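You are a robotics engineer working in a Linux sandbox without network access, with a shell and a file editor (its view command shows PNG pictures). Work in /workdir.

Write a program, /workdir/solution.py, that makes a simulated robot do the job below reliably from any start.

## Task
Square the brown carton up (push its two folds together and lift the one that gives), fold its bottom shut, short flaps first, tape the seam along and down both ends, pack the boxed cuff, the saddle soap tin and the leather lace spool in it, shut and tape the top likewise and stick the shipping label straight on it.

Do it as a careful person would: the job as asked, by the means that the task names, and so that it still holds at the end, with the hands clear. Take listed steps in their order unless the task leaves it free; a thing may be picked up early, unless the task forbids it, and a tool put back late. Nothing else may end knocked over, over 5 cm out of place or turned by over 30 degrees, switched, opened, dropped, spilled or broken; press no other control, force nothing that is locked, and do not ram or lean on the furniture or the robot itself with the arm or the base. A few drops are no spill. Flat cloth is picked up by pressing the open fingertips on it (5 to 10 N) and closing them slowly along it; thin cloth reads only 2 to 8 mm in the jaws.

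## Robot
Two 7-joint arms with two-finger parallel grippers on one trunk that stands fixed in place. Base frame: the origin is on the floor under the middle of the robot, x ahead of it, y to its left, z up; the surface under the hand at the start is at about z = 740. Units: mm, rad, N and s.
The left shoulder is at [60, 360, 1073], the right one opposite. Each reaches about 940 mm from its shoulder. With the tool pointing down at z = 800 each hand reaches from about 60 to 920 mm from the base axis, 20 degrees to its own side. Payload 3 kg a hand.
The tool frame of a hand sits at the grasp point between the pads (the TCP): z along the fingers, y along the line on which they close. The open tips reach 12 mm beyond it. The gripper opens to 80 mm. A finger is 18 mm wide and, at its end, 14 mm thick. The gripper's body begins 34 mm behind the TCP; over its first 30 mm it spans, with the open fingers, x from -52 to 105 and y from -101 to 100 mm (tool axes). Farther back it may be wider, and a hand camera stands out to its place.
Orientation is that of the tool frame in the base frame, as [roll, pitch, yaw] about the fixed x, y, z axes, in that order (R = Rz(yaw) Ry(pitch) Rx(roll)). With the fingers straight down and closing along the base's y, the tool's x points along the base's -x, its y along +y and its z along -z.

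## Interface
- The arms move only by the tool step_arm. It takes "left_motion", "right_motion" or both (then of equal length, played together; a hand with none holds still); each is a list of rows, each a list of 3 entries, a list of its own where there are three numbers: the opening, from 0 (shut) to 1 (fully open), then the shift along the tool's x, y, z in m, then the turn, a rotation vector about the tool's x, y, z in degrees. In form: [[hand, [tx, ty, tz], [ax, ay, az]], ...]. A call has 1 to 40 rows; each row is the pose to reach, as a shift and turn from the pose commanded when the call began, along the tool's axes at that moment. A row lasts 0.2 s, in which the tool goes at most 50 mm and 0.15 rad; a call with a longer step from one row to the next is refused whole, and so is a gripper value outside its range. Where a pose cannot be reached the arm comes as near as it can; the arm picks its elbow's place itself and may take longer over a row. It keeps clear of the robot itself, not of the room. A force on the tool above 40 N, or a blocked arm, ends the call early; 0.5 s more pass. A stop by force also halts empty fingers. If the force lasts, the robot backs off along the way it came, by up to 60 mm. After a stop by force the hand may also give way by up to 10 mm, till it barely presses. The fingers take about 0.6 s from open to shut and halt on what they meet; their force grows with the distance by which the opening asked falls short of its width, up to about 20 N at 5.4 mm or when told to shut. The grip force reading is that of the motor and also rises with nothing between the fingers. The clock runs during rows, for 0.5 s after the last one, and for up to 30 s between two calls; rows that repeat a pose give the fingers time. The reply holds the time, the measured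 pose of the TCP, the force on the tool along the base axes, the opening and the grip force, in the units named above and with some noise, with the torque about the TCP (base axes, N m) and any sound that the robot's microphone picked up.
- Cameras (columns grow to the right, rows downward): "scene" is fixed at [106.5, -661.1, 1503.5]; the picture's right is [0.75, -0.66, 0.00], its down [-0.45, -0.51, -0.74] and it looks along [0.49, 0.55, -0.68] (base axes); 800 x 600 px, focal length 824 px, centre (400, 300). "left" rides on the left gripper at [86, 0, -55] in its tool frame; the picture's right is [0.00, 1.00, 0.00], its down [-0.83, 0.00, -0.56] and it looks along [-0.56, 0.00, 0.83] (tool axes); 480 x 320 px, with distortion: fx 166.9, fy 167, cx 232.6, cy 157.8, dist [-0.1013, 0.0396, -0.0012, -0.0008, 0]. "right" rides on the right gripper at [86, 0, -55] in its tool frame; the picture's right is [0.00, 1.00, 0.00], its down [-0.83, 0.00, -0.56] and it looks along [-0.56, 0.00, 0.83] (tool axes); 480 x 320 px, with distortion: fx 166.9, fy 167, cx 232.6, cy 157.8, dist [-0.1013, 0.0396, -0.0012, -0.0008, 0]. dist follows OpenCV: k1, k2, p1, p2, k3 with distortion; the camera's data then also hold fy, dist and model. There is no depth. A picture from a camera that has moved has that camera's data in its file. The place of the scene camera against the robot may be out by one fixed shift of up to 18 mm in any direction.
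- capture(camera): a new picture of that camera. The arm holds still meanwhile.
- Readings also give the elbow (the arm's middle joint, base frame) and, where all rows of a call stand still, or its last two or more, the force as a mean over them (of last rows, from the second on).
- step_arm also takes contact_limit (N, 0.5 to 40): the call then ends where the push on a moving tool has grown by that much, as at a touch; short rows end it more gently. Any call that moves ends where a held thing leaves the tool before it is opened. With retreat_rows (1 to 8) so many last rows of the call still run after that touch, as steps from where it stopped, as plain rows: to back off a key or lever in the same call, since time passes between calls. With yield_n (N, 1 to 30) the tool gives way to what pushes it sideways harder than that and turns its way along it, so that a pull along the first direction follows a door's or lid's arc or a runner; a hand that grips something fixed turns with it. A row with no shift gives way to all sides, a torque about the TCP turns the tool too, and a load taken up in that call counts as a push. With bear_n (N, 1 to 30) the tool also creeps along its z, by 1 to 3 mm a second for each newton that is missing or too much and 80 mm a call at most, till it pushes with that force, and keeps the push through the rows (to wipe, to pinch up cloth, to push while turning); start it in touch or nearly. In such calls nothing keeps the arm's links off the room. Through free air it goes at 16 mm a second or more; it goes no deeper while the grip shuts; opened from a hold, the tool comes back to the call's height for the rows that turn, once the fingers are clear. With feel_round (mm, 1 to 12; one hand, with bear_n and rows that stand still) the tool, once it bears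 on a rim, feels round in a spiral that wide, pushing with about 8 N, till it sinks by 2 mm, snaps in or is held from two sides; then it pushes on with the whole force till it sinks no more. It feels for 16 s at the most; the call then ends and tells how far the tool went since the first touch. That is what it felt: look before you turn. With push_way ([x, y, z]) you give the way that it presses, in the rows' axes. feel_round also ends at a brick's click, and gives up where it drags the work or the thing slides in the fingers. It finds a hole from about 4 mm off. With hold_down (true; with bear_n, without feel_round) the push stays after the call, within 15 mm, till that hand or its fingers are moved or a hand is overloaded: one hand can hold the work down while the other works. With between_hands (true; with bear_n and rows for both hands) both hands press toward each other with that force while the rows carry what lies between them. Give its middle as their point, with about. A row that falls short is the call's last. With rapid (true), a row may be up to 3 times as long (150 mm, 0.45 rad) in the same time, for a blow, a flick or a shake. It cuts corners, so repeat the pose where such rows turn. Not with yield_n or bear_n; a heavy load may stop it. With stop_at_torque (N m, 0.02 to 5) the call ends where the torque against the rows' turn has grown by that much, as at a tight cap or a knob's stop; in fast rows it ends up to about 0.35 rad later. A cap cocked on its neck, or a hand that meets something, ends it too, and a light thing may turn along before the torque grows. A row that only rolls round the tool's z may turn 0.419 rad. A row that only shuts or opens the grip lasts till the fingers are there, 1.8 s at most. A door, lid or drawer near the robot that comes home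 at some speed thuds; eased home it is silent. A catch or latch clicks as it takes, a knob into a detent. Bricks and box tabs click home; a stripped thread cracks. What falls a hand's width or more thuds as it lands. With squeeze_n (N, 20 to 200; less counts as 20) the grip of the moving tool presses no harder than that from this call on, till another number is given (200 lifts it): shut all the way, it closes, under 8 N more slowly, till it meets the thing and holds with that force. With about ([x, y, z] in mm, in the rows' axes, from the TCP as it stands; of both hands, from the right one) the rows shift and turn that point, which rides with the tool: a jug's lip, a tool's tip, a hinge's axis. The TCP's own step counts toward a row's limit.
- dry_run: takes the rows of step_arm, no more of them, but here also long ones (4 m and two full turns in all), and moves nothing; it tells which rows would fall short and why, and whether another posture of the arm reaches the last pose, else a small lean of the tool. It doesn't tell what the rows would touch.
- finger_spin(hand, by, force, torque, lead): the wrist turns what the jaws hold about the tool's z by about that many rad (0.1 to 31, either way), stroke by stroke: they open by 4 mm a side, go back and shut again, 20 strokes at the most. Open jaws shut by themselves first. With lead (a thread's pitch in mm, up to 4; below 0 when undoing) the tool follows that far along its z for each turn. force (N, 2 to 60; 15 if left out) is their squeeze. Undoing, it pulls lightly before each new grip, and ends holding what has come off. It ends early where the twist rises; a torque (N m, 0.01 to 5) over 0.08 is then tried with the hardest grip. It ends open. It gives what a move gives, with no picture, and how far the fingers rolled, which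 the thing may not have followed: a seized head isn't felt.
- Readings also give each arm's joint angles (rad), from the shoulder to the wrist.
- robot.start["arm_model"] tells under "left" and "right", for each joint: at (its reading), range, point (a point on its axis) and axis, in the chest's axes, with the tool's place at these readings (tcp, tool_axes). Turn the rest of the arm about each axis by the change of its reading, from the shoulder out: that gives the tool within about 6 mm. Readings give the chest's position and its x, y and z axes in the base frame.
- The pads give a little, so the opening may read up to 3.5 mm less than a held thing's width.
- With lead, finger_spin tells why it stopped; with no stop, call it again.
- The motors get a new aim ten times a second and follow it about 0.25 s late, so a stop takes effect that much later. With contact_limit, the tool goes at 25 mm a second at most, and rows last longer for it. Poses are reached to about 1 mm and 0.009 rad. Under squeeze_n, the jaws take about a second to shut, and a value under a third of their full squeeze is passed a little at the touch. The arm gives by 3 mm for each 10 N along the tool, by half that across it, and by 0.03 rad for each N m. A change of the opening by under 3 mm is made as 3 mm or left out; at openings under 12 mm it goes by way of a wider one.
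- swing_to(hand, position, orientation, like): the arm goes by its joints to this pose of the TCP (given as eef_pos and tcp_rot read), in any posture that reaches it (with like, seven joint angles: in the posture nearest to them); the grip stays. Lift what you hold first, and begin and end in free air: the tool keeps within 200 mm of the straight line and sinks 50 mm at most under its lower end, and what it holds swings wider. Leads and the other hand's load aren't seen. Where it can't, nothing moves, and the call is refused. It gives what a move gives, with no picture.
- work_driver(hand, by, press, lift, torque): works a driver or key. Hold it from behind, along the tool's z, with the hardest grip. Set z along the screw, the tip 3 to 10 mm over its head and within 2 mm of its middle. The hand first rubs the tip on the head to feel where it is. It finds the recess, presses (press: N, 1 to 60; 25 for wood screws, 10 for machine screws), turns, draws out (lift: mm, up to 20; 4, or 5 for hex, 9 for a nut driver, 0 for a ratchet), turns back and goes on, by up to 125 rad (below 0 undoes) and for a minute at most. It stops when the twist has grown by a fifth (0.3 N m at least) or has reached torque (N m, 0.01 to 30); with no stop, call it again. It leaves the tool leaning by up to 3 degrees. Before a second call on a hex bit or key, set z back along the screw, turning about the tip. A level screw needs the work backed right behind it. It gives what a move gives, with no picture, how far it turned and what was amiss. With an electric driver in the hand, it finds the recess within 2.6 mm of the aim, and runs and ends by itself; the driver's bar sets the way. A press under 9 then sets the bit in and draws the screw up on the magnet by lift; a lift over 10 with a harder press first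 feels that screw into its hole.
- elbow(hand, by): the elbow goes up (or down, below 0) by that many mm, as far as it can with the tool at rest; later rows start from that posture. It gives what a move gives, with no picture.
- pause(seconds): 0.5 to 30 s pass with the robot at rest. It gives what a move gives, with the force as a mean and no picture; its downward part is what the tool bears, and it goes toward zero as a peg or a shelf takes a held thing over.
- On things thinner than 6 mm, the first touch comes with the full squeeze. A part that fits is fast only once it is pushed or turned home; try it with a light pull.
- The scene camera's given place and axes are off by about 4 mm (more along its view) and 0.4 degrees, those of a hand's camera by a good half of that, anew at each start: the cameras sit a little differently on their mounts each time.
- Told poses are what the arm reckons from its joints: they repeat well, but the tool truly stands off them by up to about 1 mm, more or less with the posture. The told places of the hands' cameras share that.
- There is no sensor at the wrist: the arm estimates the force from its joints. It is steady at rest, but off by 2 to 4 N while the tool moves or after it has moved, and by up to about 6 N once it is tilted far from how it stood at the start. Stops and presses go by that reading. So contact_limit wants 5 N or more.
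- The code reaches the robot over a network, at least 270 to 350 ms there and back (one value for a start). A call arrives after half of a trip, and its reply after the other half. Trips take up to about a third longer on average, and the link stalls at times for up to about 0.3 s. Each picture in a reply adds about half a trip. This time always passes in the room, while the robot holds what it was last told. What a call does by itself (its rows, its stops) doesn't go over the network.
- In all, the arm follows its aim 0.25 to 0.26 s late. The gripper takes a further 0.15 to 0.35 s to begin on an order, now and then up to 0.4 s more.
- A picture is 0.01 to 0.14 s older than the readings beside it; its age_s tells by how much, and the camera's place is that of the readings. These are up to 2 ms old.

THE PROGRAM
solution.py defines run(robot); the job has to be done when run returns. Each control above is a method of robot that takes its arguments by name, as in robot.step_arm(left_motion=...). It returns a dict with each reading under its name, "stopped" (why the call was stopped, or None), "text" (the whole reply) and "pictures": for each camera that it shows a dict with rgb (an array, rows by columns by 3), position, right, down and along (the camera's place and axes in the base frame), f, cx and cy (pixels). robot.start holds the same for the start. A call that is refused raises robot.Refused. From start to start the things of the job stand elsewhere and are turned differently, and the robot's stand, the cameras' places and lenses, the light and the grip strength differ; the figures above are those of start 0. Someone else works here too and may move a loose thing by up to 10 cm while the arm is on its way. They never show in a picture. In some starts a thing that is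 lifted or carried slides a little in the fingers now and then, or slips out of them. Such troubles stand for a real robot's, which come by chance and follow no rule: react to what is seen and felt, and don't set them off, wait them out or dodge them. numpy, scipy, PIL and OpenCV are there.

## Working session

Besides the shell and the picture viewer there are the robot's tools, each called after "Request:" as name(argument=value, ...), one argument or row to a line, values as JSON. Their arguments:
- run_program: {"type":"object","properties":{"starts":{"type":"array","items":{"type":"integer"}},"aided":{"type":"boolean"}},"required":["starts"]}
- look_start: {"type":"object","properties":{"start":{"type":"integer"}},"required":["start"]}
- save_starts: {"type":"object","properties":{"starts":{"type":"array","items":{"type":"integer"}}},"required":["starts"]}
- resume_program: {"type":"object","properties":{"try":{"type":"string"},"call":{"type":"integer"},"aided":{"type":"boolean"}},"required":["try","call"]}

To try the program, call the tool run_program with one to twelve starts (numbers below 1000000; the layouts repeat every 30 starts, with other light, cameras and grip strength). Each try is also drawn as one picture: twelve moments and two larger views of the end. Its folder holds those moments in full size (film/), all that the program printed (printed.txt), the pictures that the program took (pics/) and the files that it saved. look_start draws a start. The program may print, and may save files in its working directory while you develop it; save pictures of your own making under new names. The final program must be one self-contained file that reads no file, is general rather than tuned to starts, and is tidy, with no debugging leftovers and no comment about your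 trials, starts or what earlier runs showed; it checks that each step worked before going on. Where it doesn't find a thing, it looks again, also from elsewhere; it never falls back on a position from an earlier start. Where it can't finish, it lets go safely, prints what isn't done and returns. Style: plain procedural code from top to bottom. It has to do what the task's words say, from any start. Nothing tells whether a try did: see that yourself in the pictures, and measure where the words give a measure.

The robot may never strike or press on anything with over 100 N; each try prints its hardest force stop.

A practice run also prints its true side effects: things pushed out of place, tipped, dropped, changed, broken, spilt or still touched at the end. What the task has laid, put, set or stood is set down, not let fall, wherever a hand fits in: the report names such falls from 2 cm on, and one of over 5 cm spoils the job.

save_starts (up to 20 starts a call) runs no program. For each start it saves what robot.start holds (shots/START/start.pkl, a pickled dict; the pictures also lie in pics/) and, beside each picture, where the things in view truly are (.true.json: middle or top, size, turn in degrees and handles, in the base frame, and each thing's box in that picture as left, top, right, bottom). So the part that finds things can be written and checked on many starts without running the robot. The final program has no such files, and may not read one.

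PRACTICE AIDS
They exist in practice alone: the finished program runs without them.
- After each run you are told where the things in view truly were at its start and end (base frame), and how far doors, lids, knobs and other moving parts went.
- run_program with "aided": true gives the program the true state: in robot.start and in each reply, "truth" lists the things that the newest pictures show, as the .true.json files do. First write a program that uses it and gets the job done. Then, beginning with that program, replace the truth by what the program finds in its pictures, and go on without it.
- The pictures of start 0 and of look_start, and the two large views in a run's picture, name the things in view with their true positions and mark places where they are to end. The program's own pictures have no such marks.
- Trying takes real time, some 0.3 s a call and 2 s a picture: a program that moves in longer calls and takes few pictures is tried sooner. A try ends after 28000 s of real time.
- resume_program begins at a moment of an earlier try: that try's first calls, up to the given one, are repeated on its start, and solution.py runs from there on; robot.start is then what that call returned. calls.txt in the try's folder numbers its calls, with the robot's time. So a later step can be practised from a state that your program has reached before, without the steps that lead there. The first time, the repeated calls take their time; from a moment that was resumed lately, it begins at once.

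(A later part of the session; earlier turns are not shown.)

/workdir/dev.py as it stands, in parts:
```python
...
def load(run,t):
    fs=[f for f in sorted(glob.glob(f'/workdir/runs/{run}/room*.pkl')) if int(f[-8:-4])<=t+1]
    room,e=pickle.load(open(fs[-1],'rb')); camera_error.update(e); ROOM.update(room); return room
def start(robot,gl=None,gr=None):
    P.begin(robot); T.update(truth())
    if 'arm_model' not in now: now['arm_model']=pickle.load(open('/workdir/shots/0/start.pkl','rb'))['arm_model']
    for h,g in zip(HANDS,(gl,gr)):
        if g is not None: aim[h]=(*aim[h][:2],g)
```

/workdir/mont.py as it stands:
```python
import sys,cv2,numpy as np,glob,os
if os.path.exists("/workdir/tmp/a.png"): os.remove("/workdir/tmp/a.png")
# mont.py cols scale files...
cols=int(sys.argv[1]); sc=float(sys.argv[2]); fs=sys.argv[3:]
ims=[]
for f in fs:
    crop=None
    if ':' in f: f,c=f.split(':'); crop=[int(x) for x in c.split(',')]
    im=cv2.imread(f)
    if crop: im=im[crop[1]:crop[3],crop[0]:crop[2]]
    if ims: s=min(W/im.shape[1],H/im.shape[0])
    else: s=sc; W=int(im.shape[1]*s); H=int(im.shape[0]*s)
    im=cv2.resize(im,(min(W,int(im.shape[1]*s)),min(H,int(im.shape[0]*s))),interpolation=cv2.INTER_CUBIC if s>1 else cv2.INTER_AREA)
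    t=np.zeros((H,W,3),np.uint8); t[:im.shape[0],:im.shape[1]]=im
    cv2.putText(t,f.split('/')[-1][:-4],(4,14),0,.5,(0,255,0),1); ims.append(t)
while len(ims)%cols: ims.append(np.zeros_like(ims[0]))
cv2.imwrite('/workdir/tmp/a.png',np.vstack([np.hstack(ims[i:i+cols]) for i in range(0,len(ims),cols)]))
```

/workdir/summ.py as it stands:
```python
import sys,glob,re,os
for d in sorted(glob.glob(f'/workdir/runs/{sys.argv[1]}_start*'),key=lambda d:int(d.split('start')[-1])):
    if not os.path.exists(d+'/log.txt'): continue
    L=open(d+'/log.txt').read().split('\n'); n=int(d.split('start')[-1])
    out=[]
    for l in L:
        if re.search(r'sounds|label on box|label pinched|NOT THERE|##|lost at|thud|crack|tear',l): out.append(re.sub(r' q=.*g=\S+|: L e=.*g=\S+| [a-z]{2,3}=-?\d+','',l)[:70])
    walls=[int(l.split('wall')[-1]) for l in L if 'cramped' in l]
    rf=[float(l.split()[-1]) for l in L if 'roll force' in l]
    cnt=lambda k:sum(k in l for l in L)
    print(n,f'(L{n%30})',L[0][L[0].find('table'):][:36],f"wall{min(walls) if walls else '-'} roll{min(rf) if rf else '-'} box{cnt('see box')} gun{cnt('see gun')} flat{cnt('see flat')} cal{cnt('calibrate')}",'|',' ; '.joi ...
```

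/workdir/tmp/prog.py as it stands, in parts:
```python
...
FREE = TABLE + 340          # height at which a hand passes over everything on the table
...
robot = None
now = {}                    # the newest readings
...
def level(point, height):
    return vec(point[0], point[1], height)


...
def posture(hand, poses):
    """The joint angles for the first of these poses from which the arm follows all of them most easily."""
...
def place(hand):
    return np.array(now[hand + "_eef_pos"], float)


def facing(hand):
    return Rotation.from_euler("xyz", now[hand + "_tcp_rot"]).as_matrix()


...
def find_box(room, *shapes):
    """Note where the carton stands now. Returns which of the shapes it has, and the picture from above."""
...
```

Request:
run_program(
  starts=[200,209,211,212,213,215],
  aided=true,
)

```text
start 200: the program ran to its end; ended at 1442 s after 627 calls; force stops 0; side effects: none; picture: runs/097_start200/film.png
truly, at the start (base frame, mm): brown carton middle [421.0, 139.0, 742.0], turned -91.0 degrees; boxed cuff middle [342.0, 428.0, 758.0], turned 31.0 degrees; brown carton inside top [377.0, 140.0, 818.0], turned -91.0 degrees; saddle soap tin middle [400.0, 315.0, 753.0], turned 53.0 degrees; leather lace spool middle [571.0, 292.0, 758.0], turned 176.0 degrees; shipping label middle [547.0, -240.0, 815.0], turned -86.0 degrees; brown carton back wall middle [418.0, -11.0, 751.0], turned to 178.0 degrees (shut 90.0, open 0.0); brown carton right wall middle [418.0, -41.0, 744.0], turned to 2.0 degrees (shut 90.0, open 0.0); brown carton left wall middle [422.0, 169.0, 748.0], turned to 2.0 degrees (shut 90.0, open 0.0); brown carton back bottom flap middle [330.0, -9.0, 751.0], turned to 0.0 degrees (shut 90.0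, open 0.0); brown carton right bottom flap middle [333.0, -39.0, 744.0], turned to -0.0 degrees (shut 90.0, open 0.0); brown carton back top flap middle [507.0, -12.0, 751.0], turned to 0.0 degrees (shut 90.0, open 0.0); brown carton left top flap middle [507.0, 168.0, 748.0], turned to 0.0 degrees (shut 90.0, open 0.0); brown carton right top flap middle [503.0, -43.0, 744.0], turned to -0.0 degrees (shut 90.0, open 0.0); brown carton left bottom flap middle [337.0, 171.0, 748.0], turned to 0.0 degrees (shut 90.0, open 0.0); brown carton front top flap middle [510.0, 137.0, 742.0], turned to 0.0 degrees (shut 90.0, open 0.0)
truly, at the end (base frame, mm): brown carton middle [498.0, 107.0, 792.0], turned -179.0 degrees; shipping label middle [489.0, 152.0, 845.0], turned -87.0 degrees; brown carton back top flap middle [490.0, 222.0, 843.0], turned to 90.2 degrees (shut 90.0, open 0.0); brown carton right top flap middle [425.0, 184.0, 836.0], turned to 94.3 degrees (shut 90.0, open 0.0); red tape gun middle [411.0, -383.0, 769.0], turned 86.0 degrees; brown carton back wall middle [489.0, 260.0, 792.0], turned to 92.5 degrees (shut 90.0, open 0.0); brown carton front top flap middle [497.0, 145.0, 843.0], turned to 90.3 degrees (shut 90.0, open 0.0); brown carton left top flap middle [562.0, 183.0, 839.0], turned to 90.0 degrees (shut 90.0, open 0.0); brown carton right wall middle [387.0, 182.0, 792.0], turned to 87.5 degrees (shut 90.0, open 0.0); label feeder middle [573.0, -239.0, 777.0], turned -86.0 degrees; brown carton left wall middle [600.0, 185.0, 792.0], turned to 87.5 degrees (shut 90.0, open 0.0)
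truly, parts that move: brown carton back wall turns from 90 (shut) to 0 (open) degrees: 178 at the start, 45 to 178 on the way, 92.5 at the end; brown carton right wall turns from 90 (shut) to 0 (open) degrees: 2 at the start, 2 to 135 on the way, 87.5 at the end; brown carton left wall turns from 90 (shut) to 0 (open) degrees: 2 at the start, 2 to 135 on the way, 87.5 at the end; brown carton back bottom flap turns from 90 (shut) to 0 (open) degrees: 0 at the start, -0.1 to 90.4 on the way, 90 at the end; brown carton right bottom flap turns from 90 (shut) to 0 (open) degrees: -0 at the start, -0 to 152.4 on the way, 89.7 at the end; brown carton back top flap turns from 90 (shut) to 0 (open) degrees: 0 at the start, -67.5 to 90.4 on the way, 90.2 at the end; brown carton left top flap turns from 90 (shut) to 0 (open) degrees: 0 at the start, -0.2 to 147.7 on the way, 90 at the end; brown carton right top flap turns from 90 (shut) to 0 (open) degrees: -0 at the start, -0 to 155.3 on the way, 94.3 at the end
[111] !! ['put_down:815', 'set_aside:853'] stopped in row 1 (left hand): the held thing left the tool; the commanded pose is now the  []
[884] !! ['set_down_inside:1381', 'pack:1405'] stopped in row 4 (left hand): the held thing left the tool; the commanded pose is now the  []
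The carton is packed, taped and labelled.

start 209: the program ran to its end; ended at 1389 s after 600 calls; force stops 0; side effects: none; picture: runs/097_start209/film.png
truly, at the start (base frame, mm): brown carton middle [477.0, 81.0, 742.0], turned -113.0 degrees; boxed cuff middle [348.0, 400.0, 758.0], turned 110.0 degrees; brown carton inside top [436.0, 98.0, 818.0], turned -113.0 degrees; saddle soap tin middle [421.0, 268.0, 753.0], turned -173.0 degrees; leather lace spool middle [505.0, 453.0, 758.0], turned 137.0 degrees; shipping label middle [515.0, -401.0, 815.0], turned -86.0 degrees; brown carton back wall middle [418.0, -57.0, 751.0], turned to 178.0 degrees (shut 90.0, open 0.0); brown carton back bottom flap middle [336.0, -22.0, 751.0], turned to 0.0 degrees (shut 90.0, open 0.0); brown carton right wall middle [406.0, -85.0, 744.0], turned to 2.0 degrees (shut 90.0, open 0.0); brown carton left bottom flap middle [411.0, 142.0, 748.0], turned to 0.0 degrees (shut 90.0, open 0.0); brown carton back top flap middle [500.0, -92.0, 751.0], turned to 0.0 degrees (shut 90.0, open 0.0); brown carton right bottom flap middle [328.0, -51.0, 744.0], turned to -0.0 degrees (shut 90.0, open 0.0); brown carton right top flap middle [484.0, -118.0, 744.0], turned to -0.0 degrees (shut 90.0, open 0.0); brown carton left wall middle [489.0, 109.0, 748.0], turned to 2.0 degrees (shut 90.0, open 0.0); card bundle middle [740.0, 425.0, 761.0], turned -90.0 degrees; brown carton front bottom flap middle [395.0, 116.0, 742.0], turned to 0.0 degrees (shut 90.0, open 0.0)
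truly, at the end (base frame, mm): brown carton middle [450.0, -8.0, 792.0], turned 180.0 degrees; shipping label middle [449.0, 36.0, 845.0], turned -91.0 degrees; red tape gun middle [373.0, -330.0, 769.0], turned 83.0 degrees; label feeder middle [541.0, -399.0, 777.0], turned -86.0 degrees; brown carton back top flap middle [444.0, 107.0, 843.0], turned to 90.2 degrees (shut 90.0, open 0.0); brown carton back wall middle [444.0, 146.0, 792.0], turned to 92.5 degrees (shut 90.0, open 0.0); brown carton right top flap middle [378.0, 71.0, 839.0], turned to 90.3 degrees (shut 90.0, open 0.0); brown carton left top flap middle [516.0, 67.0, 838.0], turned to 91.8 degrees (shut 90.0, open 0.0); brown carton front top flap middle [450.0, 30.0, 843.0], turned to 90.3 degrees (shut 90.0, open 0.0); brown carton right wall middle [340.0, 69.0, 792.0], turned to 87.5 degrees (shut 90.0, open 0.0)
truly, parts that move: brown carton back wall turns from 90 (shut) to 0 (open) degrees: 178 at the start, 45 to 178 on the way, 92.5 at the end; brown carton back bottom flap turns from 90 (shut) to 0 (open) degrees: 0 at the start, -0.2 to 90.4 on the way, 90 at the end; brown carton right wall turns from 90 (shut) to 0 (open) degrees: 2 at the start, 2 to 135 on the way, 87.5 at the end; brown carton left bottom flap turns from 90 (shut) to 0 (open) degrees: 0 at the start, 0 to 153.3 on the way, 89.9 at the end; brown carton back top flap turns from 90 (shut) to 0 (open) degrees: 0 at the start, -67.7 to 90.3 on the way, 90.2 at the end; brown carton right bottom flap turns from 90 (shut) to 0 (open) degrees: -0 at the start, -0 to 151.3 on the way, 89.7 at the end; brown carton right top flap turns from 90 (shut) to 0 (open) degrees: -0 at the start, -0 to 148.9 on the way, 90.3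 at the end; brown carton left wall turns from 90 (shut) to 0 (open) degrees: 2 at the start, 2 to 135 on the way, 87.5 at the end
The carton is packed, taped and labelled.

start 211: the program ran to its end; ended at 965 s after 446 calls; force stops 0; side effects: order cuff was dropped, not set down; boxed cuff was let fall 8 cm into its place; picture: runs/097_start211/film.png
truly, at the start (base frame, mm): boxed cuff middle [368.0, 339.0, 758.0], turned 144.0 degrees; brown carton inside top [423.0, 141.0, 818.0], turned -115.0 degrees; saddle soap tin middle [610.0, 279.0, 753.0], turned -47.0 degrees; leather lace spool middle [496.0, 427.0, 758.0], turned 37.0 degrees; shipping label middle [515.0, -341.0, 815.0], turned -81.0 degrees; brown carton left bottom flap middle [400.0, 185.0, 748.0], turned to 0.0 degrees (shut 90.0, open 0.0); brown carton left wall middle [476.0, 149.0, 748.0], turned to 2.0 degrees (shut 90.0, open 0.0); brown carton front bottom flap middle [383.0, 160.0, 742.0], turned to 0.0 degrees (shut 90.0, open 0.0); carton leaflet middle [835.0, 0.0, 873.0], turned -87.0 degrees; brown carton left top flap middle [553.0, 112.0, 748.0], turned to 0.0 degrees (shut 90.0, open 0.0); brown carton front top flap middle [544.0, 84.0, 742.0], turned to 0.0 degrees (shut 90.0, open 0.0); brown carton back top flap middle [479.0, -52.0, 751.0], turned to 0.0 degrees (shut 90.0, open 0.0); brown carton back wall middle [399.0, -14.0, 751.0], turned to 178.0 degrees (shut 90.0, open 0.0); brown carton back bottom flap middle [319.0, 25.0, 751.0], turned to 0.0 degrees (shut 90.0, open 0.0); card bundle middle [790.0, 475.0, 761.0], turned -90.0 degrees
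truly, at the end (base frame, mm): brown carton middle [510.0, 58.0, 792.0], turned -170.0 degrees; boxed cuff middle [495.0, 166.0, 764.0], turned 101.0 degrees; brown carton inside top [497.0, 134.0, 748.0], turned -170.0 degrees; leather lace spool middle [471.0, 600.0, 758.0], turned 37.0 degrees; shipping label middle [515.0, -341.0, 815.0], turned -81.0 degrees; brown carton back top flap middle [473.0, 232.0, 873.0], turned to -38.3 degrees (shut 90.0, open 0.0); brown carton right top flap middle [387.0, 114.0, 877.0], turned to -1.5 degrees (shut 90.0, open 0.0); brown carton left top flap middle [599.0, 152.0, 877.0], turned to 0.0 degrees (shut 90.0, open 0.0); brown carton front top flap middle [514.0, 35.0, 873.0], turned to -37.8 degrees (shut 90.0, open 0.0); brown carton back wall middle [477.0, 208.0, 792.0], turned to 92.5 degrees (shut 90.0, open 0.0); brown carton right wall middle [388.0, 115.0, 792.0], turned to 87.5 degrees (shut 90.0, open 0.0); brown carton left wall middle [599.0, 152.0, 792.0], turned to 87.5 degrees (shut 90.0, open 0.0); brown carton back bottom flap middle [484.0, 171.0, 742.0], turned to 90.0 degrees (shut 90.0, open 0.0); brown carton right bottom flap middle [426.0, 123.0, 746.0], turned to 89.9 degrees (shut 90.0, open 0.0); brown carton left bottom flap middle [561.0, 144.0, 746.0], turned to 89.9 degrees (shut 90.0, open 0.0); brown carton front bottom flap middle [503.0, 96.0, 742.0], turned to 90.2 degrees (shut 90.0, open 0.0)
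truly, parts that move: brown carton left bottom flap turns from 90 (shut) to 0 (open) degrees: 0 at the start, 0 to 152.9 on the way, 89.9 at the end; brown carton left wall turns from 90 (shut) to 0 (open) degrees: 2 at the start, 2 to 135 on the way, 87.5 at the end; brown carton front bottom flap turns from 90 (shut) to 0 (open) degrees: 0 at the start, 0 to 90.4 on the way, 90.2 at the end; brown carton left top flap turns from 90 (shut) to 0 (open) degrees: 0 at the start, 0 to 0 on the way, 0 at the end; brown carton front top flap turns from 90 (shut) to 0 (open) degrees: 0 at the start, -67 to 1.1 on the way, -37.8 at the end; brown carton back top flap turns from 90 (shut) to 0 (open) degrees: 0 at the start, -67.6 to 1.9 on the way, -38.3 at the end; brown carton back wall turns from 90 (shut) to 0 (open) degrees: 178 at the start, 45 to 178 on the way, 92.5 at the end; brown carton back bottom flap turns from 90 (shut) to 0 (open) degrees: 0 at the start, 0 to 90.4 on the way, 90 at the end
[872] !! ['set_down_inside:1381', 'pack:1405'] stopped in row 7 (left hand): the held thing left the tool; the commanded pose is now the  []
[924] !! ['set_down_inside:1381', 'pack:1405'] None ['w 26 (row 26: joint 5, 6 at its end (1 is at the shoulder); short by 5.0 mm and 0.035 rad)']
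[925] !! ['rise:250', 'find_box:684'] None [' row 1 (row 1: joint 5, 6 at its end (1 is at the shoulder); short by 34.0 mm and 0.0 rad)']
[927] !! ['find_box:684', 'pack:1407'] None ['row 1 (row 1: joint 5, 6 at its end (1 is at the shoulder); short by 9.0 mm and 0.105 rad)']
[929] !! ['rise:250', 'find_box:684'] None [' row 1 (row 1: joint 5, 6 at its end (1 is at the shoulder); short by 33.0 mm and 0.0 rad)']
[930] !! ['find_box:684', 'pack:1407'] None ['ow 1 (row 1: joint 5, 6 at its end (1 is at the shoulder); short by 14.0 mm and 0.122 rad)']
[933] !! ['rise:250', 'find_box:684'] None [' row 1 (row 1: joint 5, 6 at its end (1 is at the shoulder); short by 32.0 mm and 0.0 rad)']
[934] !! ['find_box:684', 'pack:1407'] None ['ow 1 (row 1: joint 5, 6 at its end (1 is at the shoulder); short by 13.0 mm and 0.122 rad)']
[936] !! ['rise:250', 'find_box:684'] None [' row 1 (row 1: joint 5, 6 at its end (1 is at the shoulder); short by 31.0 mm and 0.0 rad)']
[938] !! ['find_box:684', 'pack:1407'] None ['ow 1 (row 1: joint 5, 6 at its end (1 is at the shoulder); short by 16.0 mm and 0.122 rad)']
[940] !! ['rise:250', 'find_box:684'] None [' row 1 (row 1: joint 5, 6 at its end (1 is at the shoulder); short by 30.0 mm and 0.0 rad)']
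[941] !! ['find_box:684', 'pack:1407'] None ['ow 1 (row 1: joint 5, 6 at its end (1 is at the shoulder); short by 15.0 mm and 0.122 rad)']
[943] !! ['rise:250', 'find_box:684'] None [' row 1 (row 1: joint 5, 6 at its end (1 is at the shoulder); short by 29.0 mm and 0.0 rad)']
[945] !! ['find_box:684', 'pack:1407'] None ['ow 1 (row 1: joint 5, 6 at its end (1 is at the shoulder); short by 12.0 mm and 0.122 rad)']
Stopped because the carton was not found in the shape it should have. Not done: pack it; shut and tape its top; label it.
[962] !! ['rise:250', 'let_go:1521'] None ['ow 4 (row 4: joint 5, 6 at its end (1 is at the shoulder); short by 12.0 mm and 0.017 rad)']

start 212: the program ran to its end; ended at 1437 s after 613 calls; force stops 1, the hardest at 40 N; side effects: none; picture: runs/097_start212/film.png
truly, at the start (base frame, mm): brown carton middle [400.0, 95.0, 742.0], turned -90.0 degrees; boxed cuff middle [301.0, 322.0, 758.0], turned -55.0 degrees; brown carton inside top [355.0, 95.0, 818.0], turned -90.0 degrees; saddle soap tin middle [420.0, 424.0, 753.0], turned -19.0 degrees; leather lace spool middle [418.0, 336.0, 758.0], turned -49.0 degrees; shipping label middle [510.0, -365.0, 815.0], turned -90.0 degrees; carton leaflet middle [769.0, -15.0, 873.0], turned -90.0 degrees; brown carton back top flap middle [489.0, -55.0, 751.0], turned to 0.0 degrees (shut 90.0, open 0.0); brown carton front top flap middle [489.0, 95.0, 742.0], turned to 0.0 degrees (shut 90.0, open 0.0); brown carton left top flap middle [485.0, 125.0, 748.0], turned to 0.0 degrees (shut 90.0, open 0.0); brown carton back wall middle [400.0, -55.0, 751.0], turned to 178.0 degrees (shut 90.0, open 0.0); brown carton left wall middle [400.0, 125.0, 748.0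], turned to 2.0 degrees (shut 90.0, open 0.0); card bundle middle [740.0, 425.0, 761.0], turned -90.0 degrees; brown carton back bottom flap middle [311.0, -55.0, 751.0], turned to 0.0 degrees (shut 90.0, open 0.0); brown carton left bottom flap middle [315.0, 125.0, 748.0], turned to 0.0 degrees (shut 90.0, open 0.0); brown carton front bottom flap middle [311.0, 95.0, 742.0], turned to 0.0 degrees (shut 90.0, open 0.0)
truly, at the end (base frame, mm): brown carton middle [477.0, -7.0, 792.0], turned -180.0 degrees; shipping label middle [476.0, 35.0, 845.0], turned -90.0 degrees; red tape gun middle [340.0, -379.0, 769.0], turned 89.0 degrees; label feeder middle [536.0, -365.0, 777.0], turned -90.0 degrees; brown carton back top flap middle [471.0, 108.0, 843.0], turned to 90.2 degrees (shut 90.0, open 0.0); brown carton back wall middle [470.0, 146.0, 792.0], turned to 92.5 degrees (shut 90.0, open 0.0); brown carton right top flap middle [405.0, 71.0, 838.0], turned to 92.2 degrees (shut 90.0, open 0.0); brown carton left top flap middle [543.0, 69.0, 838.0], turned to 91.6 degrees (shut 90.0, open 0.0); brown carton right wall middle [367.0, 69.0, 792.0], turned to 87.5 degrees (shut 90.0, open 0.0); brown carton front top flap middle [477.0, 31.0, 843.0], turned to 90.3 degrees (shut 90.0, open 0.0)
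truly, parts that move: brown carton back top flap turns from 90 (shut) to 0 (open) degrees: 0 at the start, -66.5 to 90.4 on the way, 90.2 at the end; brown carton front top flap turns from 90 (shut) to 0 (open) degrees: 0 at the start, -66.8 to 90.4 on the way, 90.3 at the end; brown carton left top flap turns from 90 (shut) to 0 (open) degrees: 0 at the start, -1.8 to 151.1 on the way, 91.6 at the end; brown carton back wall turns from 90 (shut) to 0 (open) degrees: 178 at the start, 45 to 178 on the way, 92.5 at the end; brown carton left wall turns from 90 (shut) to 0 (open) degrees: 2 at the start, 2 to 135 on the way, 87.5 at the end; brown carton back bottom flap turns from 90 (shut) to 0 (open) degrees: 0 at the start, -0.2 to 90.4 on the way, 90 at the end; brown carton left bottom flap turns from 90 (shut) to 0 (open) degrees: 0 at the start, 0 to 152.5 on the way, 89.7 at the end; brown carton front bottom flap turns from 90 (shut) to 0 (open) degrees: 0 at the start, 0 to 90.4 on the way, 90 at the end
[485] !! ['slide_gun:1195', 'take_gun:1232'] stopped in row 2 (right hand): the force on the tool passed its limit at 40 N (the reading []
The carton is packed, taped and labelled.

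start 213: the program ran to its end; ended at 1210 s after 566 calls; force stops 7, the hardest at 60 N; side effects: none; picture: runs/097_start213/film.png
truly, at the start (base frame, mm): brown carton middle [501.0, 174.0, 742.0], turned -88.0 degrees; boxed cuff middle [368.0, 520.0, 758.0], turned -25.0 degrees; brown carton inside top [456.0, 173.0, 818.0], turned -88.0 degrees; saddle soap tin middle [376.0, 388.0, 753.0], turned 1.0 degrees; leather lace spool middle [565.0, 373.0, 758.0], turned -115.0 degrees; shipping label middle [572.0, -289.0, 815.0], turned -110.0 degrees; brown carton back top flap middle [593.0, 27.0, 751.0], turned to 0.0 degrees (shut 90.0, open 0.0); carton leaflet middle [794.0, 74.0, 873.0], turned -90.0 degrees; brown carton back wall middle [505.0, 24.0, 751.0], turned to 178.0 degrees (shut 90.0, open 0.0); brown carton back bottom flap middle [416.0, 22.0, 751.0], turned to 0.0 degrees (shut 90.0, open 0.0); label feeder middle [597.0, -298.0, 777.0], turned -110.0 degrees; brown carton front top flap middle [589.0, 176.0, 742.0], turned to 0.0 degrees (shut 90.0, open 0.0); brown carton left top flap middle [585.0, 206.0, 748.0], turned to 0.0 degrees (shut 90.0, open 0.0); brown carton left wall middle [500.0, 204.0, 748.0], turned to 2.0 degrees (shut 90.0, open 0.0); brown carton front bottom flap middle [412.0, 172.0, 742.0], turned to 0.0 degrees (shut 90.0, open 0.0); brown carton left bottom flap middle [415.0, 202.0, 748.0], turned to 0.0 degrees (shut 90.0, open 0.0)
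truly, at the end (base frame, mm): brown carton middle [503.0, 148.0, 792.0], turned -179.0 degrees; boxed cuff middle [499.0, 213.0, 762.0], turned 91.0 degrees; saddle soap tin middle [497.0, 193.0, 793.0], turned 92.0 degrees; leather lace spool middle [508.0, 242.0, 798.0], turned -170.0 degrees; shipping label middle [572.0, -289.0, 815.0], turned -110.0 degrees; brown carton back top flap middle [495.0, 302.0, 882.0], turned to -1.2 degrees (shut 90.0, open 0.0); brown carton left top flap middle [573.0, 224.0, 858.0], turned to 60.6 degrees (shut 90.0, open 0.0); brown carton front top flap middle [503.0, 141.0, 881.0], turned to -9.5 degrees (shut 90.0, open 0.0); brown carton back wall middle [495.0, 301.0, 793.0], turned to 92.3 degrees (shut 90.0, open 0.0); brown carton right top flap middle [430.0, 225.0, 842.0], turned to 86.6 degrees (shut 90.0, open 0.0); brown carton left wall middle [606.0, 226.0, 793.0], turned to 87.7 degrees (shut 90.0, open 0.0); red tape gun middle [373.0, -315.0, 769.0], turned 93.0 degrees; brown carton back bottom flap middle [496.0, 263.0, 742.0], turned to 89.9 degrees (shut 90.0, open 0.0); brown carton right wall middle [392.0, 223.0, 793.0], turned to 87.7 degrees (shut 90.0, open 0.0); brown carton left bottom flap middle [568.0, 224.0, 746.0], turned to 89.7 degrees (shut 90.0, open 0.0); brown carton right bottom flap middle [430.0, 225.0, 746.0], turned to 89.7 degrees (shut 90.0, open 0.0)
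truly, parts that move: brown carton back top flap turns from 90 (shut) to 0 (open) degrees: 0 at the start, -67.6 to 9.8 on the way, -1.2 at the end; brown carton back wall turns from 90 (shut) to 0 (open) degrees: 178 at the start, 45 to 178 on the way, 92.3 at the end; brown carton back bottom flap turns from 90 (shut) to 0 (open) degrees: 0 at the start, -0.1 to 90.4 on the way, 89.9 at the end; brown carton front top flap turns from 90 (shut) to 0 (open) degrees: 0 at the start, -66.6 to 1.6 on the way, -9.5 at the end; brown carton left top flap turns from 90 (shut) to 0 (open) degrees: 0 at the start, -0.9 to 103.3 on the way, 60.6 at the end; brown carton left wall turns from 90 (shut) to 0 (open) degrees: 2 at the start, 2 to 135 on the way, 87.7 at the end; brown carton front bottom flap turns from 90 (shut) to 0 (open) degrees: 0 at the start, 0 to 90.4 on the way, 89.9 at the end; brown carton left bottom flap turns from 90 (shut) to 0 (open) degrees: 0 at the start, 0 to 151.1 on the way, 89.7 at the end
[972] !! ['fold_short_flaps:1113', 'shut_and_tape:1349'] stopped in row 18 (right hand): the force on the tool passed its limit at 40 N (the readin []
[1054] !! ['fold_long_flaps:1128', 'shut_and_tape:1356'] stopped in row 10 (right hand): the force on the tool passed its limit at 56 N (the readin []
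[1064] !! ['fold_long_flaps:1130', 'shut_and_tape:1356'] stopped in row 3 (right hand): the force on the tool passed its limit at 60 N (the reading []
[1106] !! ['fold_long_flaps:1128', 'shut_and_tape:1356'] stopped in row 10 (right hand): the force on the tool passed its limit at 60 N (the readin []
[1117] !! ['fold_long_flaps:1130', 'shut_and_tape:1356'] stopped in row 3 (left hand): the force on the tool passed its limit at 58 N (the readings []
[1159] !! ['fold_long_flaps:1128', 'shut_and_tape:1356'] stopped in row 10 (right hand): the force on the tool passed its limit at 55 N (the readin []
[1169] !! ['fold_long_flaps:1130', 'shut_and_tape:1356'] stopped in row 3 (left hand): the force on the tool passed its limit at 54 N (the readings []
Stopped because the long flaps would not fold. Not done: shut and tape its top; label it.

start 215: the program ran to its end; ended at 1518 s after 645 calls; force stops 0; side effects: none; picture: runs/097_start215/film.png
truly, at the start (base frame, mm): boxed cuff middle [395.0, 384.0, 758.0], turned -131.0 degrees; brown carton inside top [467.0, 28.0, 818.0], turned 23.0 degrees; saddle soap tin middle [579.0, 485.0, 753.0], turned -127.0 degrees; leather lace spool middle [552.0, 375.0, 758.0], turned -158.0 degrees; shipping label middle [643.0, -320.0, 815.0], turned -124.0 degrees; brown carton left bottom flap middle [456.0, -21.0, 748.0], turned to 0.0 degrees (shut 90.0, open 0.0); brown carton front bottom flap middle [485.0, -13.0, 742.0], turned to 0.0 degrees (shut 90.0, open 0.0); brown carton left wall middle [422.0, 57.0, 748.0], turned to 2.0 degrees (shut 90.0, open 0.0); brown carton back bottom flap middle [623.0, 47.0, 751.0], turned to 0.0 degrees (shut 90.0, open 0.0); brown carton back wall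 middle [587.0, 128.0, 751.0], turned to 178.0 degrees (shut 90.0, open 0.0); brown carton left top flap middle [388.0, 135.0, 748.0], turned to 0.0 degrees (shut 90.0, open 0.0); brown carton front top flap middle [415.0, 150.0, 742.0], turned to 0.0 degrees (shut 90.0, open 0.0); brown carton back top flap middle [552.0, 210.0, 751.0], turned to 0.0 degrees (shut 90.0, open 0.0); red tape gun middle [466.0, -352.0, 769.0], turned 83.0 degrees; carton leaflet middle [835.0, 19.0, 873.0], turned -106.0 degrees; label feeder middle [664.0, -334.0, 777.0], turned -124.0 degrees
truly, at the end (base frame, mm): brown carton middle [491.0, 38.0, 792.0], turned 179.0 degrees; shipping label middle [489.0, 81.0, 845.0], turned -90.0 degrees; red tape gun middle [466.0, -350.0, 769.0], turned 83.0 degrees; brown carton back top flap middle [487.0, 153.0, 843.0], turned to 90.2 degrees (shut 90.0, open 0.0); brown carton back wall middle [488.0, 191.0, 792.0], turned to 92.5 degrees (shut 90.0, open 0.0); brown carton right top flap middle [421.0, 118.0, 836.0], turned to 94.0 degrees (shut 90.0, open 0.0); brown carton right wall middle [383.0, 117.0, 792.0], turned to 87.5 degrees (shut 90.0, open 0.0); brown carton left top flap middle [558.0, 111.0, 839.0], turned to 90.0 degrees (shut 90.0, open 0.0); brown carton front top flap middle [492.0, 76.0, 843.0], turned to 90.3 degrees (shut 90.0, open 0.0); label feeder middle [664.0, -334.0, 777.0], turned -124.0 degrees
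truly, parts that move: brown carton left bottom flap turns from 90 (shut) to 0 (open) degrees: 0 at the start, 0 to 152.6 on the way, 89.7 at the end; brown carton front bottom flap turns from 90 (shut) to 0 (open) degrees: 0 at the start, 0 to 90.4 on the way, 90 at the end; brown carton left wall turns from 90 (shut) to 0 (open) degrees: 2 at the start, 2 to 135 on the way, 87.5 at the end; brown carton back bottom flap turns from 90 (shut) to 0 (open) degrees: 0 at the start, 0 to 90.4 on the way, 90 at the end; brown carton back wall turns from 90 (shut) to 0 (open) degrees: 178 at the start, 45 to 178 on the way, 92.5 at the end; brown carton left top flap turns from 90 (shut) to 0 (open) degrees: 0 at the start, 0 to 147.7 on the way, 90 at the end; brown carton front top flap turns from 90 (shut) to 0 (open) degrees: 0 at the start, -66.5 to 90.4 on the way, 90.3 at the end; brown carton back top flap turns from 90 (shut) to 0 (open) degrees: 0 at the start, -67.9 to 90.3 on the way, 90.2 at the end
[980] !! ['set_down_inside:1381', 'pack:1405'] stopped in row 15 (left hand): the held thing left the tool; the commanded pose is now the []
The carton is packed, taped and labelled.
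```

```bash
cd /workdir && python summ.py 097; sed -n '1381p;1195p;815p' prog.py; grep -v cramped runs/097_start211/log.txt | awk -F'[][]' '$2>800' | cut -c1-220 | head -30
```

```text
200 (L20) table 264 660 leaflet [692.  40. 740 wall- roll10.2 box25 gun11 flat4 cal2 | [628] sounds missing set() ; [1310] sounds missing set() ; [1353] label pinched roll 25 gap 0.5  ; [1417] label on box [-5.  3.] 1.2 0.73
209 (L29) table 214 610 leaflet [656. -10. 740 wall328 roll9.2 box24 gun10 flat4 cal2 | [35] see flat [444.   5.] -113.5 err [-3.5 -6.4] -0.5 ##  ; [149] see flat [444.   5.] -113.6 err [-3.4 -6.4] -0.6 ##  ; [612] sounds missing set() ; [1249] sounds missing set() ; [1294] label pinched roll -35 gap 0.4  ; [1361] label on box [ 3. -1.] -0.8 0.79
211 (L1) table 266 661 leaflet [731.  41. 740 wall465 roll7.5 box17 gun5 flat5 cal2 | [40] see flat [426.  49.] -115.8 err [-5.2 -5.5] -0.8 ##  ; [162] see flat [427.  49.] -115.6 err [-5.1 -5.6] -0.6 ##  ; [662] sounds missing set()
212 (L2) table 216 616 leaflet [670.  -4. 740 wall323 roll8.5 box24 gun12 flat4 cal2 | [651] sounds missing set() ; [1298] sounds missing set() ; [1345] label pinched roll -35 gap 0.3  ; [1409] label on box [ 5. -1.] -0.1 0.61
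213 (L3) table 264 714 leaflet [692.  94. 740 wall- roll8.8 box24 gun5 flat4 cal2 | [608] sounds missing set() ; [1096] see box [493. 194.] -0.0 err [-0.8 24.1] ## ; [1149] see box [495. 221.] 0.2 err [-0.7 24.8] ## ; [1204] see box [498. 249.] 0.7 err [-1.  24.3] ##
215 (L5) table 316 664 leaflet [740.  44. 740 wall401 roll- box25 gun6 flat6 cal2 | [171] see leather lace spool [454. 373.] 0.0 err [ 0.  -2.9] NOT THERE ; [728] sounds missing set() ; [1396] sounds missing set() ; [1438] label pinched roll 15 gap 0.5  ; [1503] label on box [ 2. -0.] 0.6 0.66
[812] top [0.92 0.9 ]
[812] box 1 [0.82 0.9 ]
[812] see box [490. 109.] -1.0 err [-0.5 -2.2] -0.2 btf=1 bw=92 ftf=0 lbf=90 ltf=0 lw=88 rtf=0 rw=88
[856] top [0.92 0.61]
[856] box 0 [0.91 0.6 ]
[856] see box [490. 108.] -1.2 err [-0.4 -1.6] -0.1 bbf=90 btf=-38 bw=92 ftf=-38 ltf=0 lw=88 rtf=0 rw=88
[860] see boxed cuff [354. 600.] 0.3 err [2.1 0.4] 0.3 
[872] !! ['set_down_inside:1381', 'pack:1405'] stopped in row 7 (left hand): the held thing left the tool; the commanded pose is now the  []
[880] box 0 [0.92]
[880] see box [490. 109.] -1.2 err [-0.4 -1.4] -0.2 btf=-38 bw=92 ftf=-38 lbf=90 ltf=0 lw=88 rtf=0 rw=88
[880] inside boxed cuff [408.  18. 740.] -0.0
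[893] rim [596. 597. 740.] 0.15
[900] rim [473. 600. 740.] 0.01
[908] see boxed cuff [406. 506.] -2.0 err [-1.5 -1.7] 0.0 
[924] !! ['set_down_inside:1381', 'pack:1405'] None ['w 26 (row 26: joint 5, 6 at its end (1 is at the shoulder); short by 5.0 mm and 0.035 rad)']
[925] !! ['rise:250', 'find_box:684'] None [' row 1 (row 1: joint 5, 6 at its end (1 is at the shoulder); short by 34.0 mm and 0.0 rad)']
[927] !! ['find_box:684', 'pack:1407'] None ['row 1 (row 1: joint 5, 6 at its end (1 is at the shoulder); short by 9.0 mm and 0.105 rad)']
[927] box 0 [0.4]
[929] !! ['rise:250', 'find_box:684'] None [' row 1 (row 1: joint 5, 6 at its end (1 is at the shoulder); short by 33.0 mm and 0.0 rad)']
[930] !! ['find_box:684', 'pack:1407'] None ['ow 1 (row 1: joint 5, 6 at its end (1 is at the shoulder); short by 14.0 mm and 0.122 rad)']
[930] box 0 [0.41]
[933] !! ['rise:250', 'find_box:684'] None [' row 1 (row 1: joint 5, 6 at its end (1 is at the shoulder); short by 32.0 mm and 0.0 rad)']
[934] !! ['find_box:684', 'pack:1407'] None ['ow 1 (row 1: joint 5, 6 at its end (1 is at the shoulder); short by 13.0 mm and 0.122 rad)']
[934] box 0 [0.42]
[936] !! ['rise:250', 'find_box:684'] None [' row 1 (row 1: joint 5, 6 at its end (1 is at the shoulder); short by 31.0 mm and 0.0 rad)']
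[938] !! ['find_box:684', 'pack:1407'] None ['ow 1 (row 1: joint 5, 6 at its end (1 is at the shoulder); short by 16.0 mm and 0.122 rad)']
[938] box 0 [0.42]
[940] !! ['rise:250', 'find_box:684'] None [' row 1 (row 1: joint 5, 6 at its end (1 is at the shoulder); short by 30.0 mm and 0.0 rad)']
[941] !! ['find_box:684', 'pack:1407'] None ['ow 1 (row 1: joint 5, 6 at its end (1 is at the shoulder); short by 15.0 mm and 0.122 rad)']
[941] box 0 [0.43]sed: can't read prog.py: No such file or directory
```

```bash
cd /workdir && grep -v cramped runs/097_start213/log.txt | awk -F'[][]' '$2>780' | cut -c1-220 | head -40; echo; grep -v cramped runs/097_start212/log.txt | awk -F'[][]' '$2>460 && $2<510' | cut -c1-250
```

```text
[794] top [0.91 0.61]
[794] box 0 [0.91 0.6 ]
[794] see box [490. 166.] -0.8 err [-0.5  0.5] 0.1 bbf=90 btf=-38 bw=92 ftf=-38 ltf=0 lw=88 rtf=0 rw=88
[798] see boxed cuff [351. 654.] -0.0 err [-0.4  0.6] -0.0 
[824] in: L e=[1, 0, 0] F=[-1, 2, 0] g=54.8 R e=[0, 0, 0] F=[2, 1, 3] g=64.0 
[826] down 0.6: L e=[0, 0, 0] F=[-1, 2, 0] g=54.8 R e=[0, 0, 0] F=[2, 0, 3] g=64.0 
[839] box 0 [0.86]
[839] see box [491. 167.] -0.8 err [0.4 0.5] -0.0 btf=-38 bw=92 ftf=-38 lbf=90 ltf=-1 lw=88 rtf=0 rw=88
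[839] inside boxed cuff [492. 154. 740.] 0.79
[845] see saddle soap tin [468. 652.] 0.0 err [-0.   0.2] 
[870] in: L e=[-3, 0, 1] F=[-1, 0, -2] g=52.6 R e=[0, 0, 0] F=[3, 3, 2] g=64.0 
[871] down -0.4: L e=[-3, 0, 3] F=[0, 1, 0] g=52.6 R e=[0, 0, 0] F=[3, 3, 2] g=64.0 
[884] box 0 [0.87]
[884] see box [491. 163.] -1.2 err [ 0.1 -1.6] 0.1 btf=-33 bw=92 ftf=-38 lbf=90 ltf=-1 lw=88 rtf=-0 rw=88
[884] inside saddle soap tin [485. 130. 740.] 0.92
[890] see leather lace spool [589. 653.] 0.0 err [ 0.3 -0.1] 
[914] in: L e=[-2, 1, 0] F=[0, 1, -2] g=42.8 R e=[0, 0, 0] F=[3, 1, 2] g=64.0 
[916] down -1.1: L e=[0, 0, 0] F=[0, 0, -1] g=42.8 R e=[0, 0, 0] F=[3, 1, 2] g=64.0 
[928] box 0 [0.88]
[928] see box [488. 163.] -1.6 err [-0.8 -1.1] -0.0 btf=-33 bw=92 ftf=-38 lbf=90 ltf=-1 lw=88 rtf=-2 rw=88
[928] inside leather lace spool [499. 183. 740.] 0.8
[958] box 0 [0.88]
[958] see box [488. 162.] -88.9 err [0.4 0.6] -0.0 bbf=90 btf=-38 bw=92 ftf=-38 ltf=-1 lw=88 rtf=-2 rw=88
[972] !! ['fold_short_flaps:1113', 'shut_and_tape:1349'] stopped in row 18 (right hand): the force on the tool passed its limit at 40 N (the readin []
[1014] top [0.89 0.8 ]
[1014] box 0 [0.89 0.78]
[1014] see box [488. 161.] 90.9 err [0.5 0.5] 0.1 bbf=90 btf=-38 bw=92 ftf=-38 ltf=61 lw=88 rtf=87 rw=88
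[1042] box 0 [0.9]
[1042] see box [491. 166.] 179.4 err [-0.2  0.8] bbf=90 btf=-38 bw=92 fbf=90 ftf=-38 lbf=90 ltf=61 lw=88 rtf=87
[1054] !! ['fold_long_flaps:1128', 'shut_and_tape:1356'] stopped in row 10 (right hand): the force on the tool passed its limit at 56 N (the readin []
[1064] !! ['fold_long_flaps:1130', 'shut_and_tape:1356'] stopped in row 3 (right hand): the force on the tool passed its limit at 60 N (the reading []
[1079] top [0.6  0.59]
[1079] box 0 [0.56 0.55]
[1089] top [0.59 0.61]
[1089] box 0 [0.57 0.56]
[1096] top [0.62 0.69]
[1096] box 1 [0.61 0.67]
[1096] see box [493. 194.] -0.0 err [-0.8 24.1] ## bbf=90 btf=-1 bw=92 ftf=-10 lbf=90 ltf=61 lw=88 rbf=90 rtf=87
[1106] !! ['fold_long_flaps:1128', 'shut_and_tape:1356'] stopped in row 10 (right hand): the force on the tool passed its limit at 60 N (the readin []
[1117] !! ['fold_long_flaps:1130', 'shut_and_tape:1356'] stopped in row 3 (left hand): the force on the tool passed its limit at 58 N (the readings []

[473] top [0.83 0.42]
[473] box 0 [0.87 0.28]
[473] see box [467.  71.] 0.1 err [ 0.4 -0.2] bbf=46 btf=1 bw=93 fbf=46 lbf=93 lw=87 rbf=93 rtf=0
[473] handy [ 416. -252.  740.] 89.85030003665125 from [ 356. -422.  740.]
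[479] see gun [ 357. -421.] 90.0 err [-0.2  0.4] -0.0 
[484] roll force 10.3
[485] !! ['slide_gun:1195', 'take_gun:1232'] stopped in row 2 (right hand): the force on the tool passed its limit at 40 N (the reading []
[498] see gun [ 357. -421.] 89.9 err [-1.1 -1.3] -0.1 
[504] see gun [ 358. -420.] 90.2 err [-0.3  0.4] 0.2 
[509] roll force 13.1
```

```bash
cd /workdir && cat > tmp/t10.py <<'EOF'
import json,glob,numpy as np
for d in sorted(glob.glob('/workdir/runs/09[127]_*')+glob.glob('/workdir/runs/087_*')):
    last=None
    out=[]
    for f in sorted(glob.glob(d+'/v*find_box.json')):
        T={t['name']:t for t in json.load(open(f))['truth'] or []}
        try:
            a,b=(np.array(T[f'brown carton {k} wall']['centre']) for k in('left','right'))
        except KeyError: continue
        if abs(a[2]-792)>3 or abs(b[2]-792)>3: continue
        c=(a+b)/2; u=(a-b)/np.linalg.norm(a-b); v=np.cross([0,0,1],u)
        s=''
        for n in('boxed cuff','saddle soap tin','leather lace spool'):
            if n in T:
                p=np.array(T[n]['centre'])-c
                if np.hypot(*p[:2])<100: s+=f" {n[0]}({p@u:.0f},{p@v:.0f},{T[n]['centre'][2]:.0f})"
        if 'l(' in s and len(out)<2: out.append(s)
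    print(d[14:],' | '.join(out))
EOF
python tmp/t10.py; sed -n '1381p;1195p;815p' runs/097_start211/prog.py; ls runs/097_start213/ | grep png | sed -n '40,60p' | tr '\n' ' '
```

```text
087_start200 
087_start201  b(-1,-11,763) s(-0,-36,795) l(3,16,799) |  b(-1,-12,763) s(-0,-36,795) l(3,16,799)
087_start202 
087_start203  b(-1,-12,762) s(-2,-37,793) l(-2,15,798) |  b(-1,-10,762) s(-1,-36,793) l(-1,16,798)
087_start204 
087_start205 
087_start206  b(1,-16,762) s(-0,-41,793) l(-1,15,798) |  b(0,-16,762) s(1,-40,793) l(-1,16,798)
087_start207  b(-0,-12,762) s(-1,-38,793) l(-1,20,798) |  b(-1,-12,762) s(-0,-38,793) l(-2,20,798)
091_start200 
091_start202 
091_start203  b(-0,-10,762) s(-4,-38,793) l(-2,16,798) |  b(-0,-10,762) s(-3,-38,793) l(-2,17,798)
091_start204  b(-0,-15,762) s(-0,-41,793) l(-2,21,798) |  b(-0,-15,762) s(-0,-41,793) l(-2,21,798)
091_start205  b(1,-15,762) s(-1,-39,793) l(0,18,798) |  b(-0,-15,762) s(-0,-38,793) l(0,17,798)
091_start208  b(-0,-15,762) s(-0,-42,793) l(-3,18,798) |  b(-0,-14,762) s(1,-42,793) l(-3,19,798)
091_start209 
091_start210  b(-1,-11,762) s(1,-39,793) l(-4,23,798) |  b(-1,-10,762) s(1,-40,793) l(-4,23,798)
092_start200  b(-1,-14,762) s(-2,-40,793) l(-3,20,798) |  b(-1,-15,762) s(-1,-41,793) l(-1,20,798)
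092_start202  b(-2,-12,762) s(0,-37,793) l(-1,18,798) |  b(-2,-12,762) s(1,-38,793) l(-1,17,798)
092_start209 
092_start211 
092_start212 
092_start213 
092_start214  b(0,-17,762) s(-2,-41,793) l(-1,19,798) |  b(1,-17,762) s(-1,-42,793) l(-1,19,798)
092_start215 
097_start200  b(-0,-12,762) s(-2,-39,793) l(-0,20,798) |  b(-0,-12,762) s(-1,-40,793) l(0,19,798)
097_start209  b(-0,-15,762) s(2,-41,793) l(0,20,798) |  b(-0,-15,762) s(3,-42,793) l(0,19,798)
097_start211 
097_start212  b(-1,-14,762) s(2,-36,793) l(-1,20,798) |  b(-2,-14,762) s(3,-36,793) l(-1,20,798)
097_start213  b(0,-12,762) s(-3,-36,793) l(10,18,798) |  b(1,-12,762) s(-3,-36,793) l(10,19,798)
097_start215  b(-4,-11,763) s(1,-40,795) l(-2,13,799) |  b(-3,-10,763) s(3,-40,795) l(-2,14,799)
    go("left", (p + 12 * Z, R))
            go("right", on_the_roll(halfway, -3), on_the_roll(goal, -3), step=12, turn=0.05, rest=1)
    if not (go("left", beside, level(beside, over[2]), (over, R), step=25, turn=0.1) and holds(name)):
v38_gun_droop.png v39_find_box.png v40_find_box.png v41_find_gun.png v42_find_gun.png v43_find_box.png v44_find_box.png v45_find_box.png v46_find_box.png v47_find_box.png v48_find_box.png v49_find_box.png v50_find_box.png v51_find_box.png v52_find_box.png v53_still_there.png v54_find_box.png v55_still_there.png v56_find_box.png v57_still_there.png v58_find_box.png 
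```

```bash
cd /workdir && python mont.py 2 2 runs/097_start213/v57_still_there.png:120,40,360,240 runs/097_start213/v58_find_box.png:120,20,360,220; grep -n "^" runs/097_start213/calls.txt | awk '{print}' | sed -n '415,450p' | cut -c1-140
```

```text
415:415 906.3 s step_arm
416:416 913.9 s step_arm
417:417 915.8 s step_arm
418:418 918.4 s step_arm
419:419 921.0 s step_arm
420:420 922.7 s step_arm
421:421 925.4 s swing_to
422:422 927.0 s step_arm
423:423 928.2 s step_arm
424:424 928.5 s capture
425:425 931.2 s swing_to
426:426 933.0 s step_arm
427:427 934.6 s step_arm
428:428 937.6 s step_arm
429:429 940.6 s step_arm
430:430 945.4 s step_arm
431:431 948.6 s step_arm
432:432 949.8 s step_arm
433:433 951.8 s step_arm
434:434 954.9 s swing_to
435:435 956.7 s step_arm
436:436 957.9 s step_arm
437:437 958.2 s capture
438:438 960.9 s swing_to
439:439 963.0 s swing_to
440:440 964.8 s step_arm
441:441 966.9 s step_arm
442:442 971.6 s step_arm
443:443 997.4 s pause
444:444 999.3 s step_arm
445:445 1000.9 s step_arm
446:446 1002.5 s step_arm
447:447 1004.8 s swing_to
448:448 1006.2 s step_arm
449:449 1008.5 s swing_to
450:450 1009.6 s step_arm
```

View /workdir/tmp/a.png

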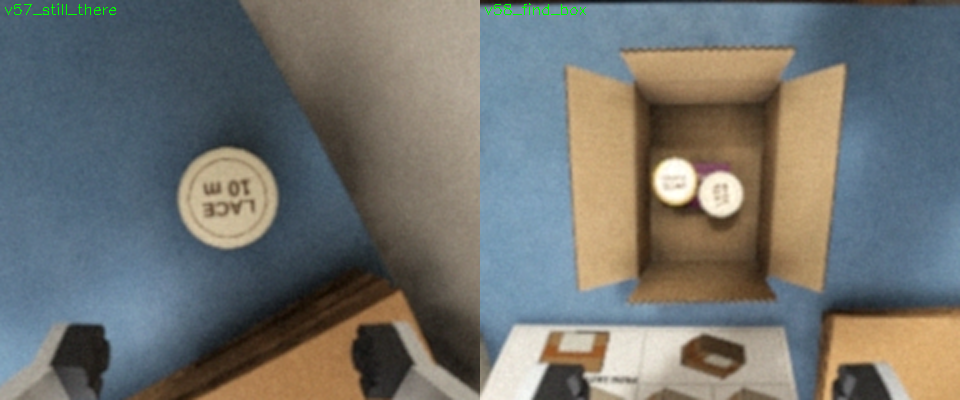

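```bash
cd /workdir && awk '$2>900 && $2<932' runs/097_start211/calls.txt | tr '\n' ';'; cat > solution.py <<'EOF'
import sys; sys.path.insert(0,'/workdir')
import dev; from dev import *
def run(robot):
    start(robot,0,0.8); room=load('097_start211',900)
    print(place('left'),np.round(now['left_joint angles'],2),np.round(now['arm_model']['left']['range'],2).tolist())
    p,R=place('left'),facing('left')
    q=posture('left',[(level(p,FREE),R)])[1]; print(q.round(2))
    for like in (q.tolist(),None):
        try:
            k=dict(like=like) if like else {}
            r=robot.swing_to(hand='left',position=level(p,FREE).tolist(),orientation=Rotation.from_matrix(R).as_euler('xyz').tolist(),**k); print(r['text'][:600]); break
        except robot.Refused as e: print(e)
EOF
```

```text
407 900.1 s step_arm;408 900.4 s capture;409 902.0 s step_arm;410 905.9 s swing_to;411 907.6 s step_arm;412 908.0 s capture;413 909.7 s step_arm;414 912.8 s step_arm;415 915.6 s step_arm;416 917.3 s step_arm;417 924.1 s step_arm;418 925.4 s step_arm;419 926.9 s step_arm;420 927.3 s capture;421 929.0 s step_arm;422 930.5 s step_arm;423 930.9 s capture;
```

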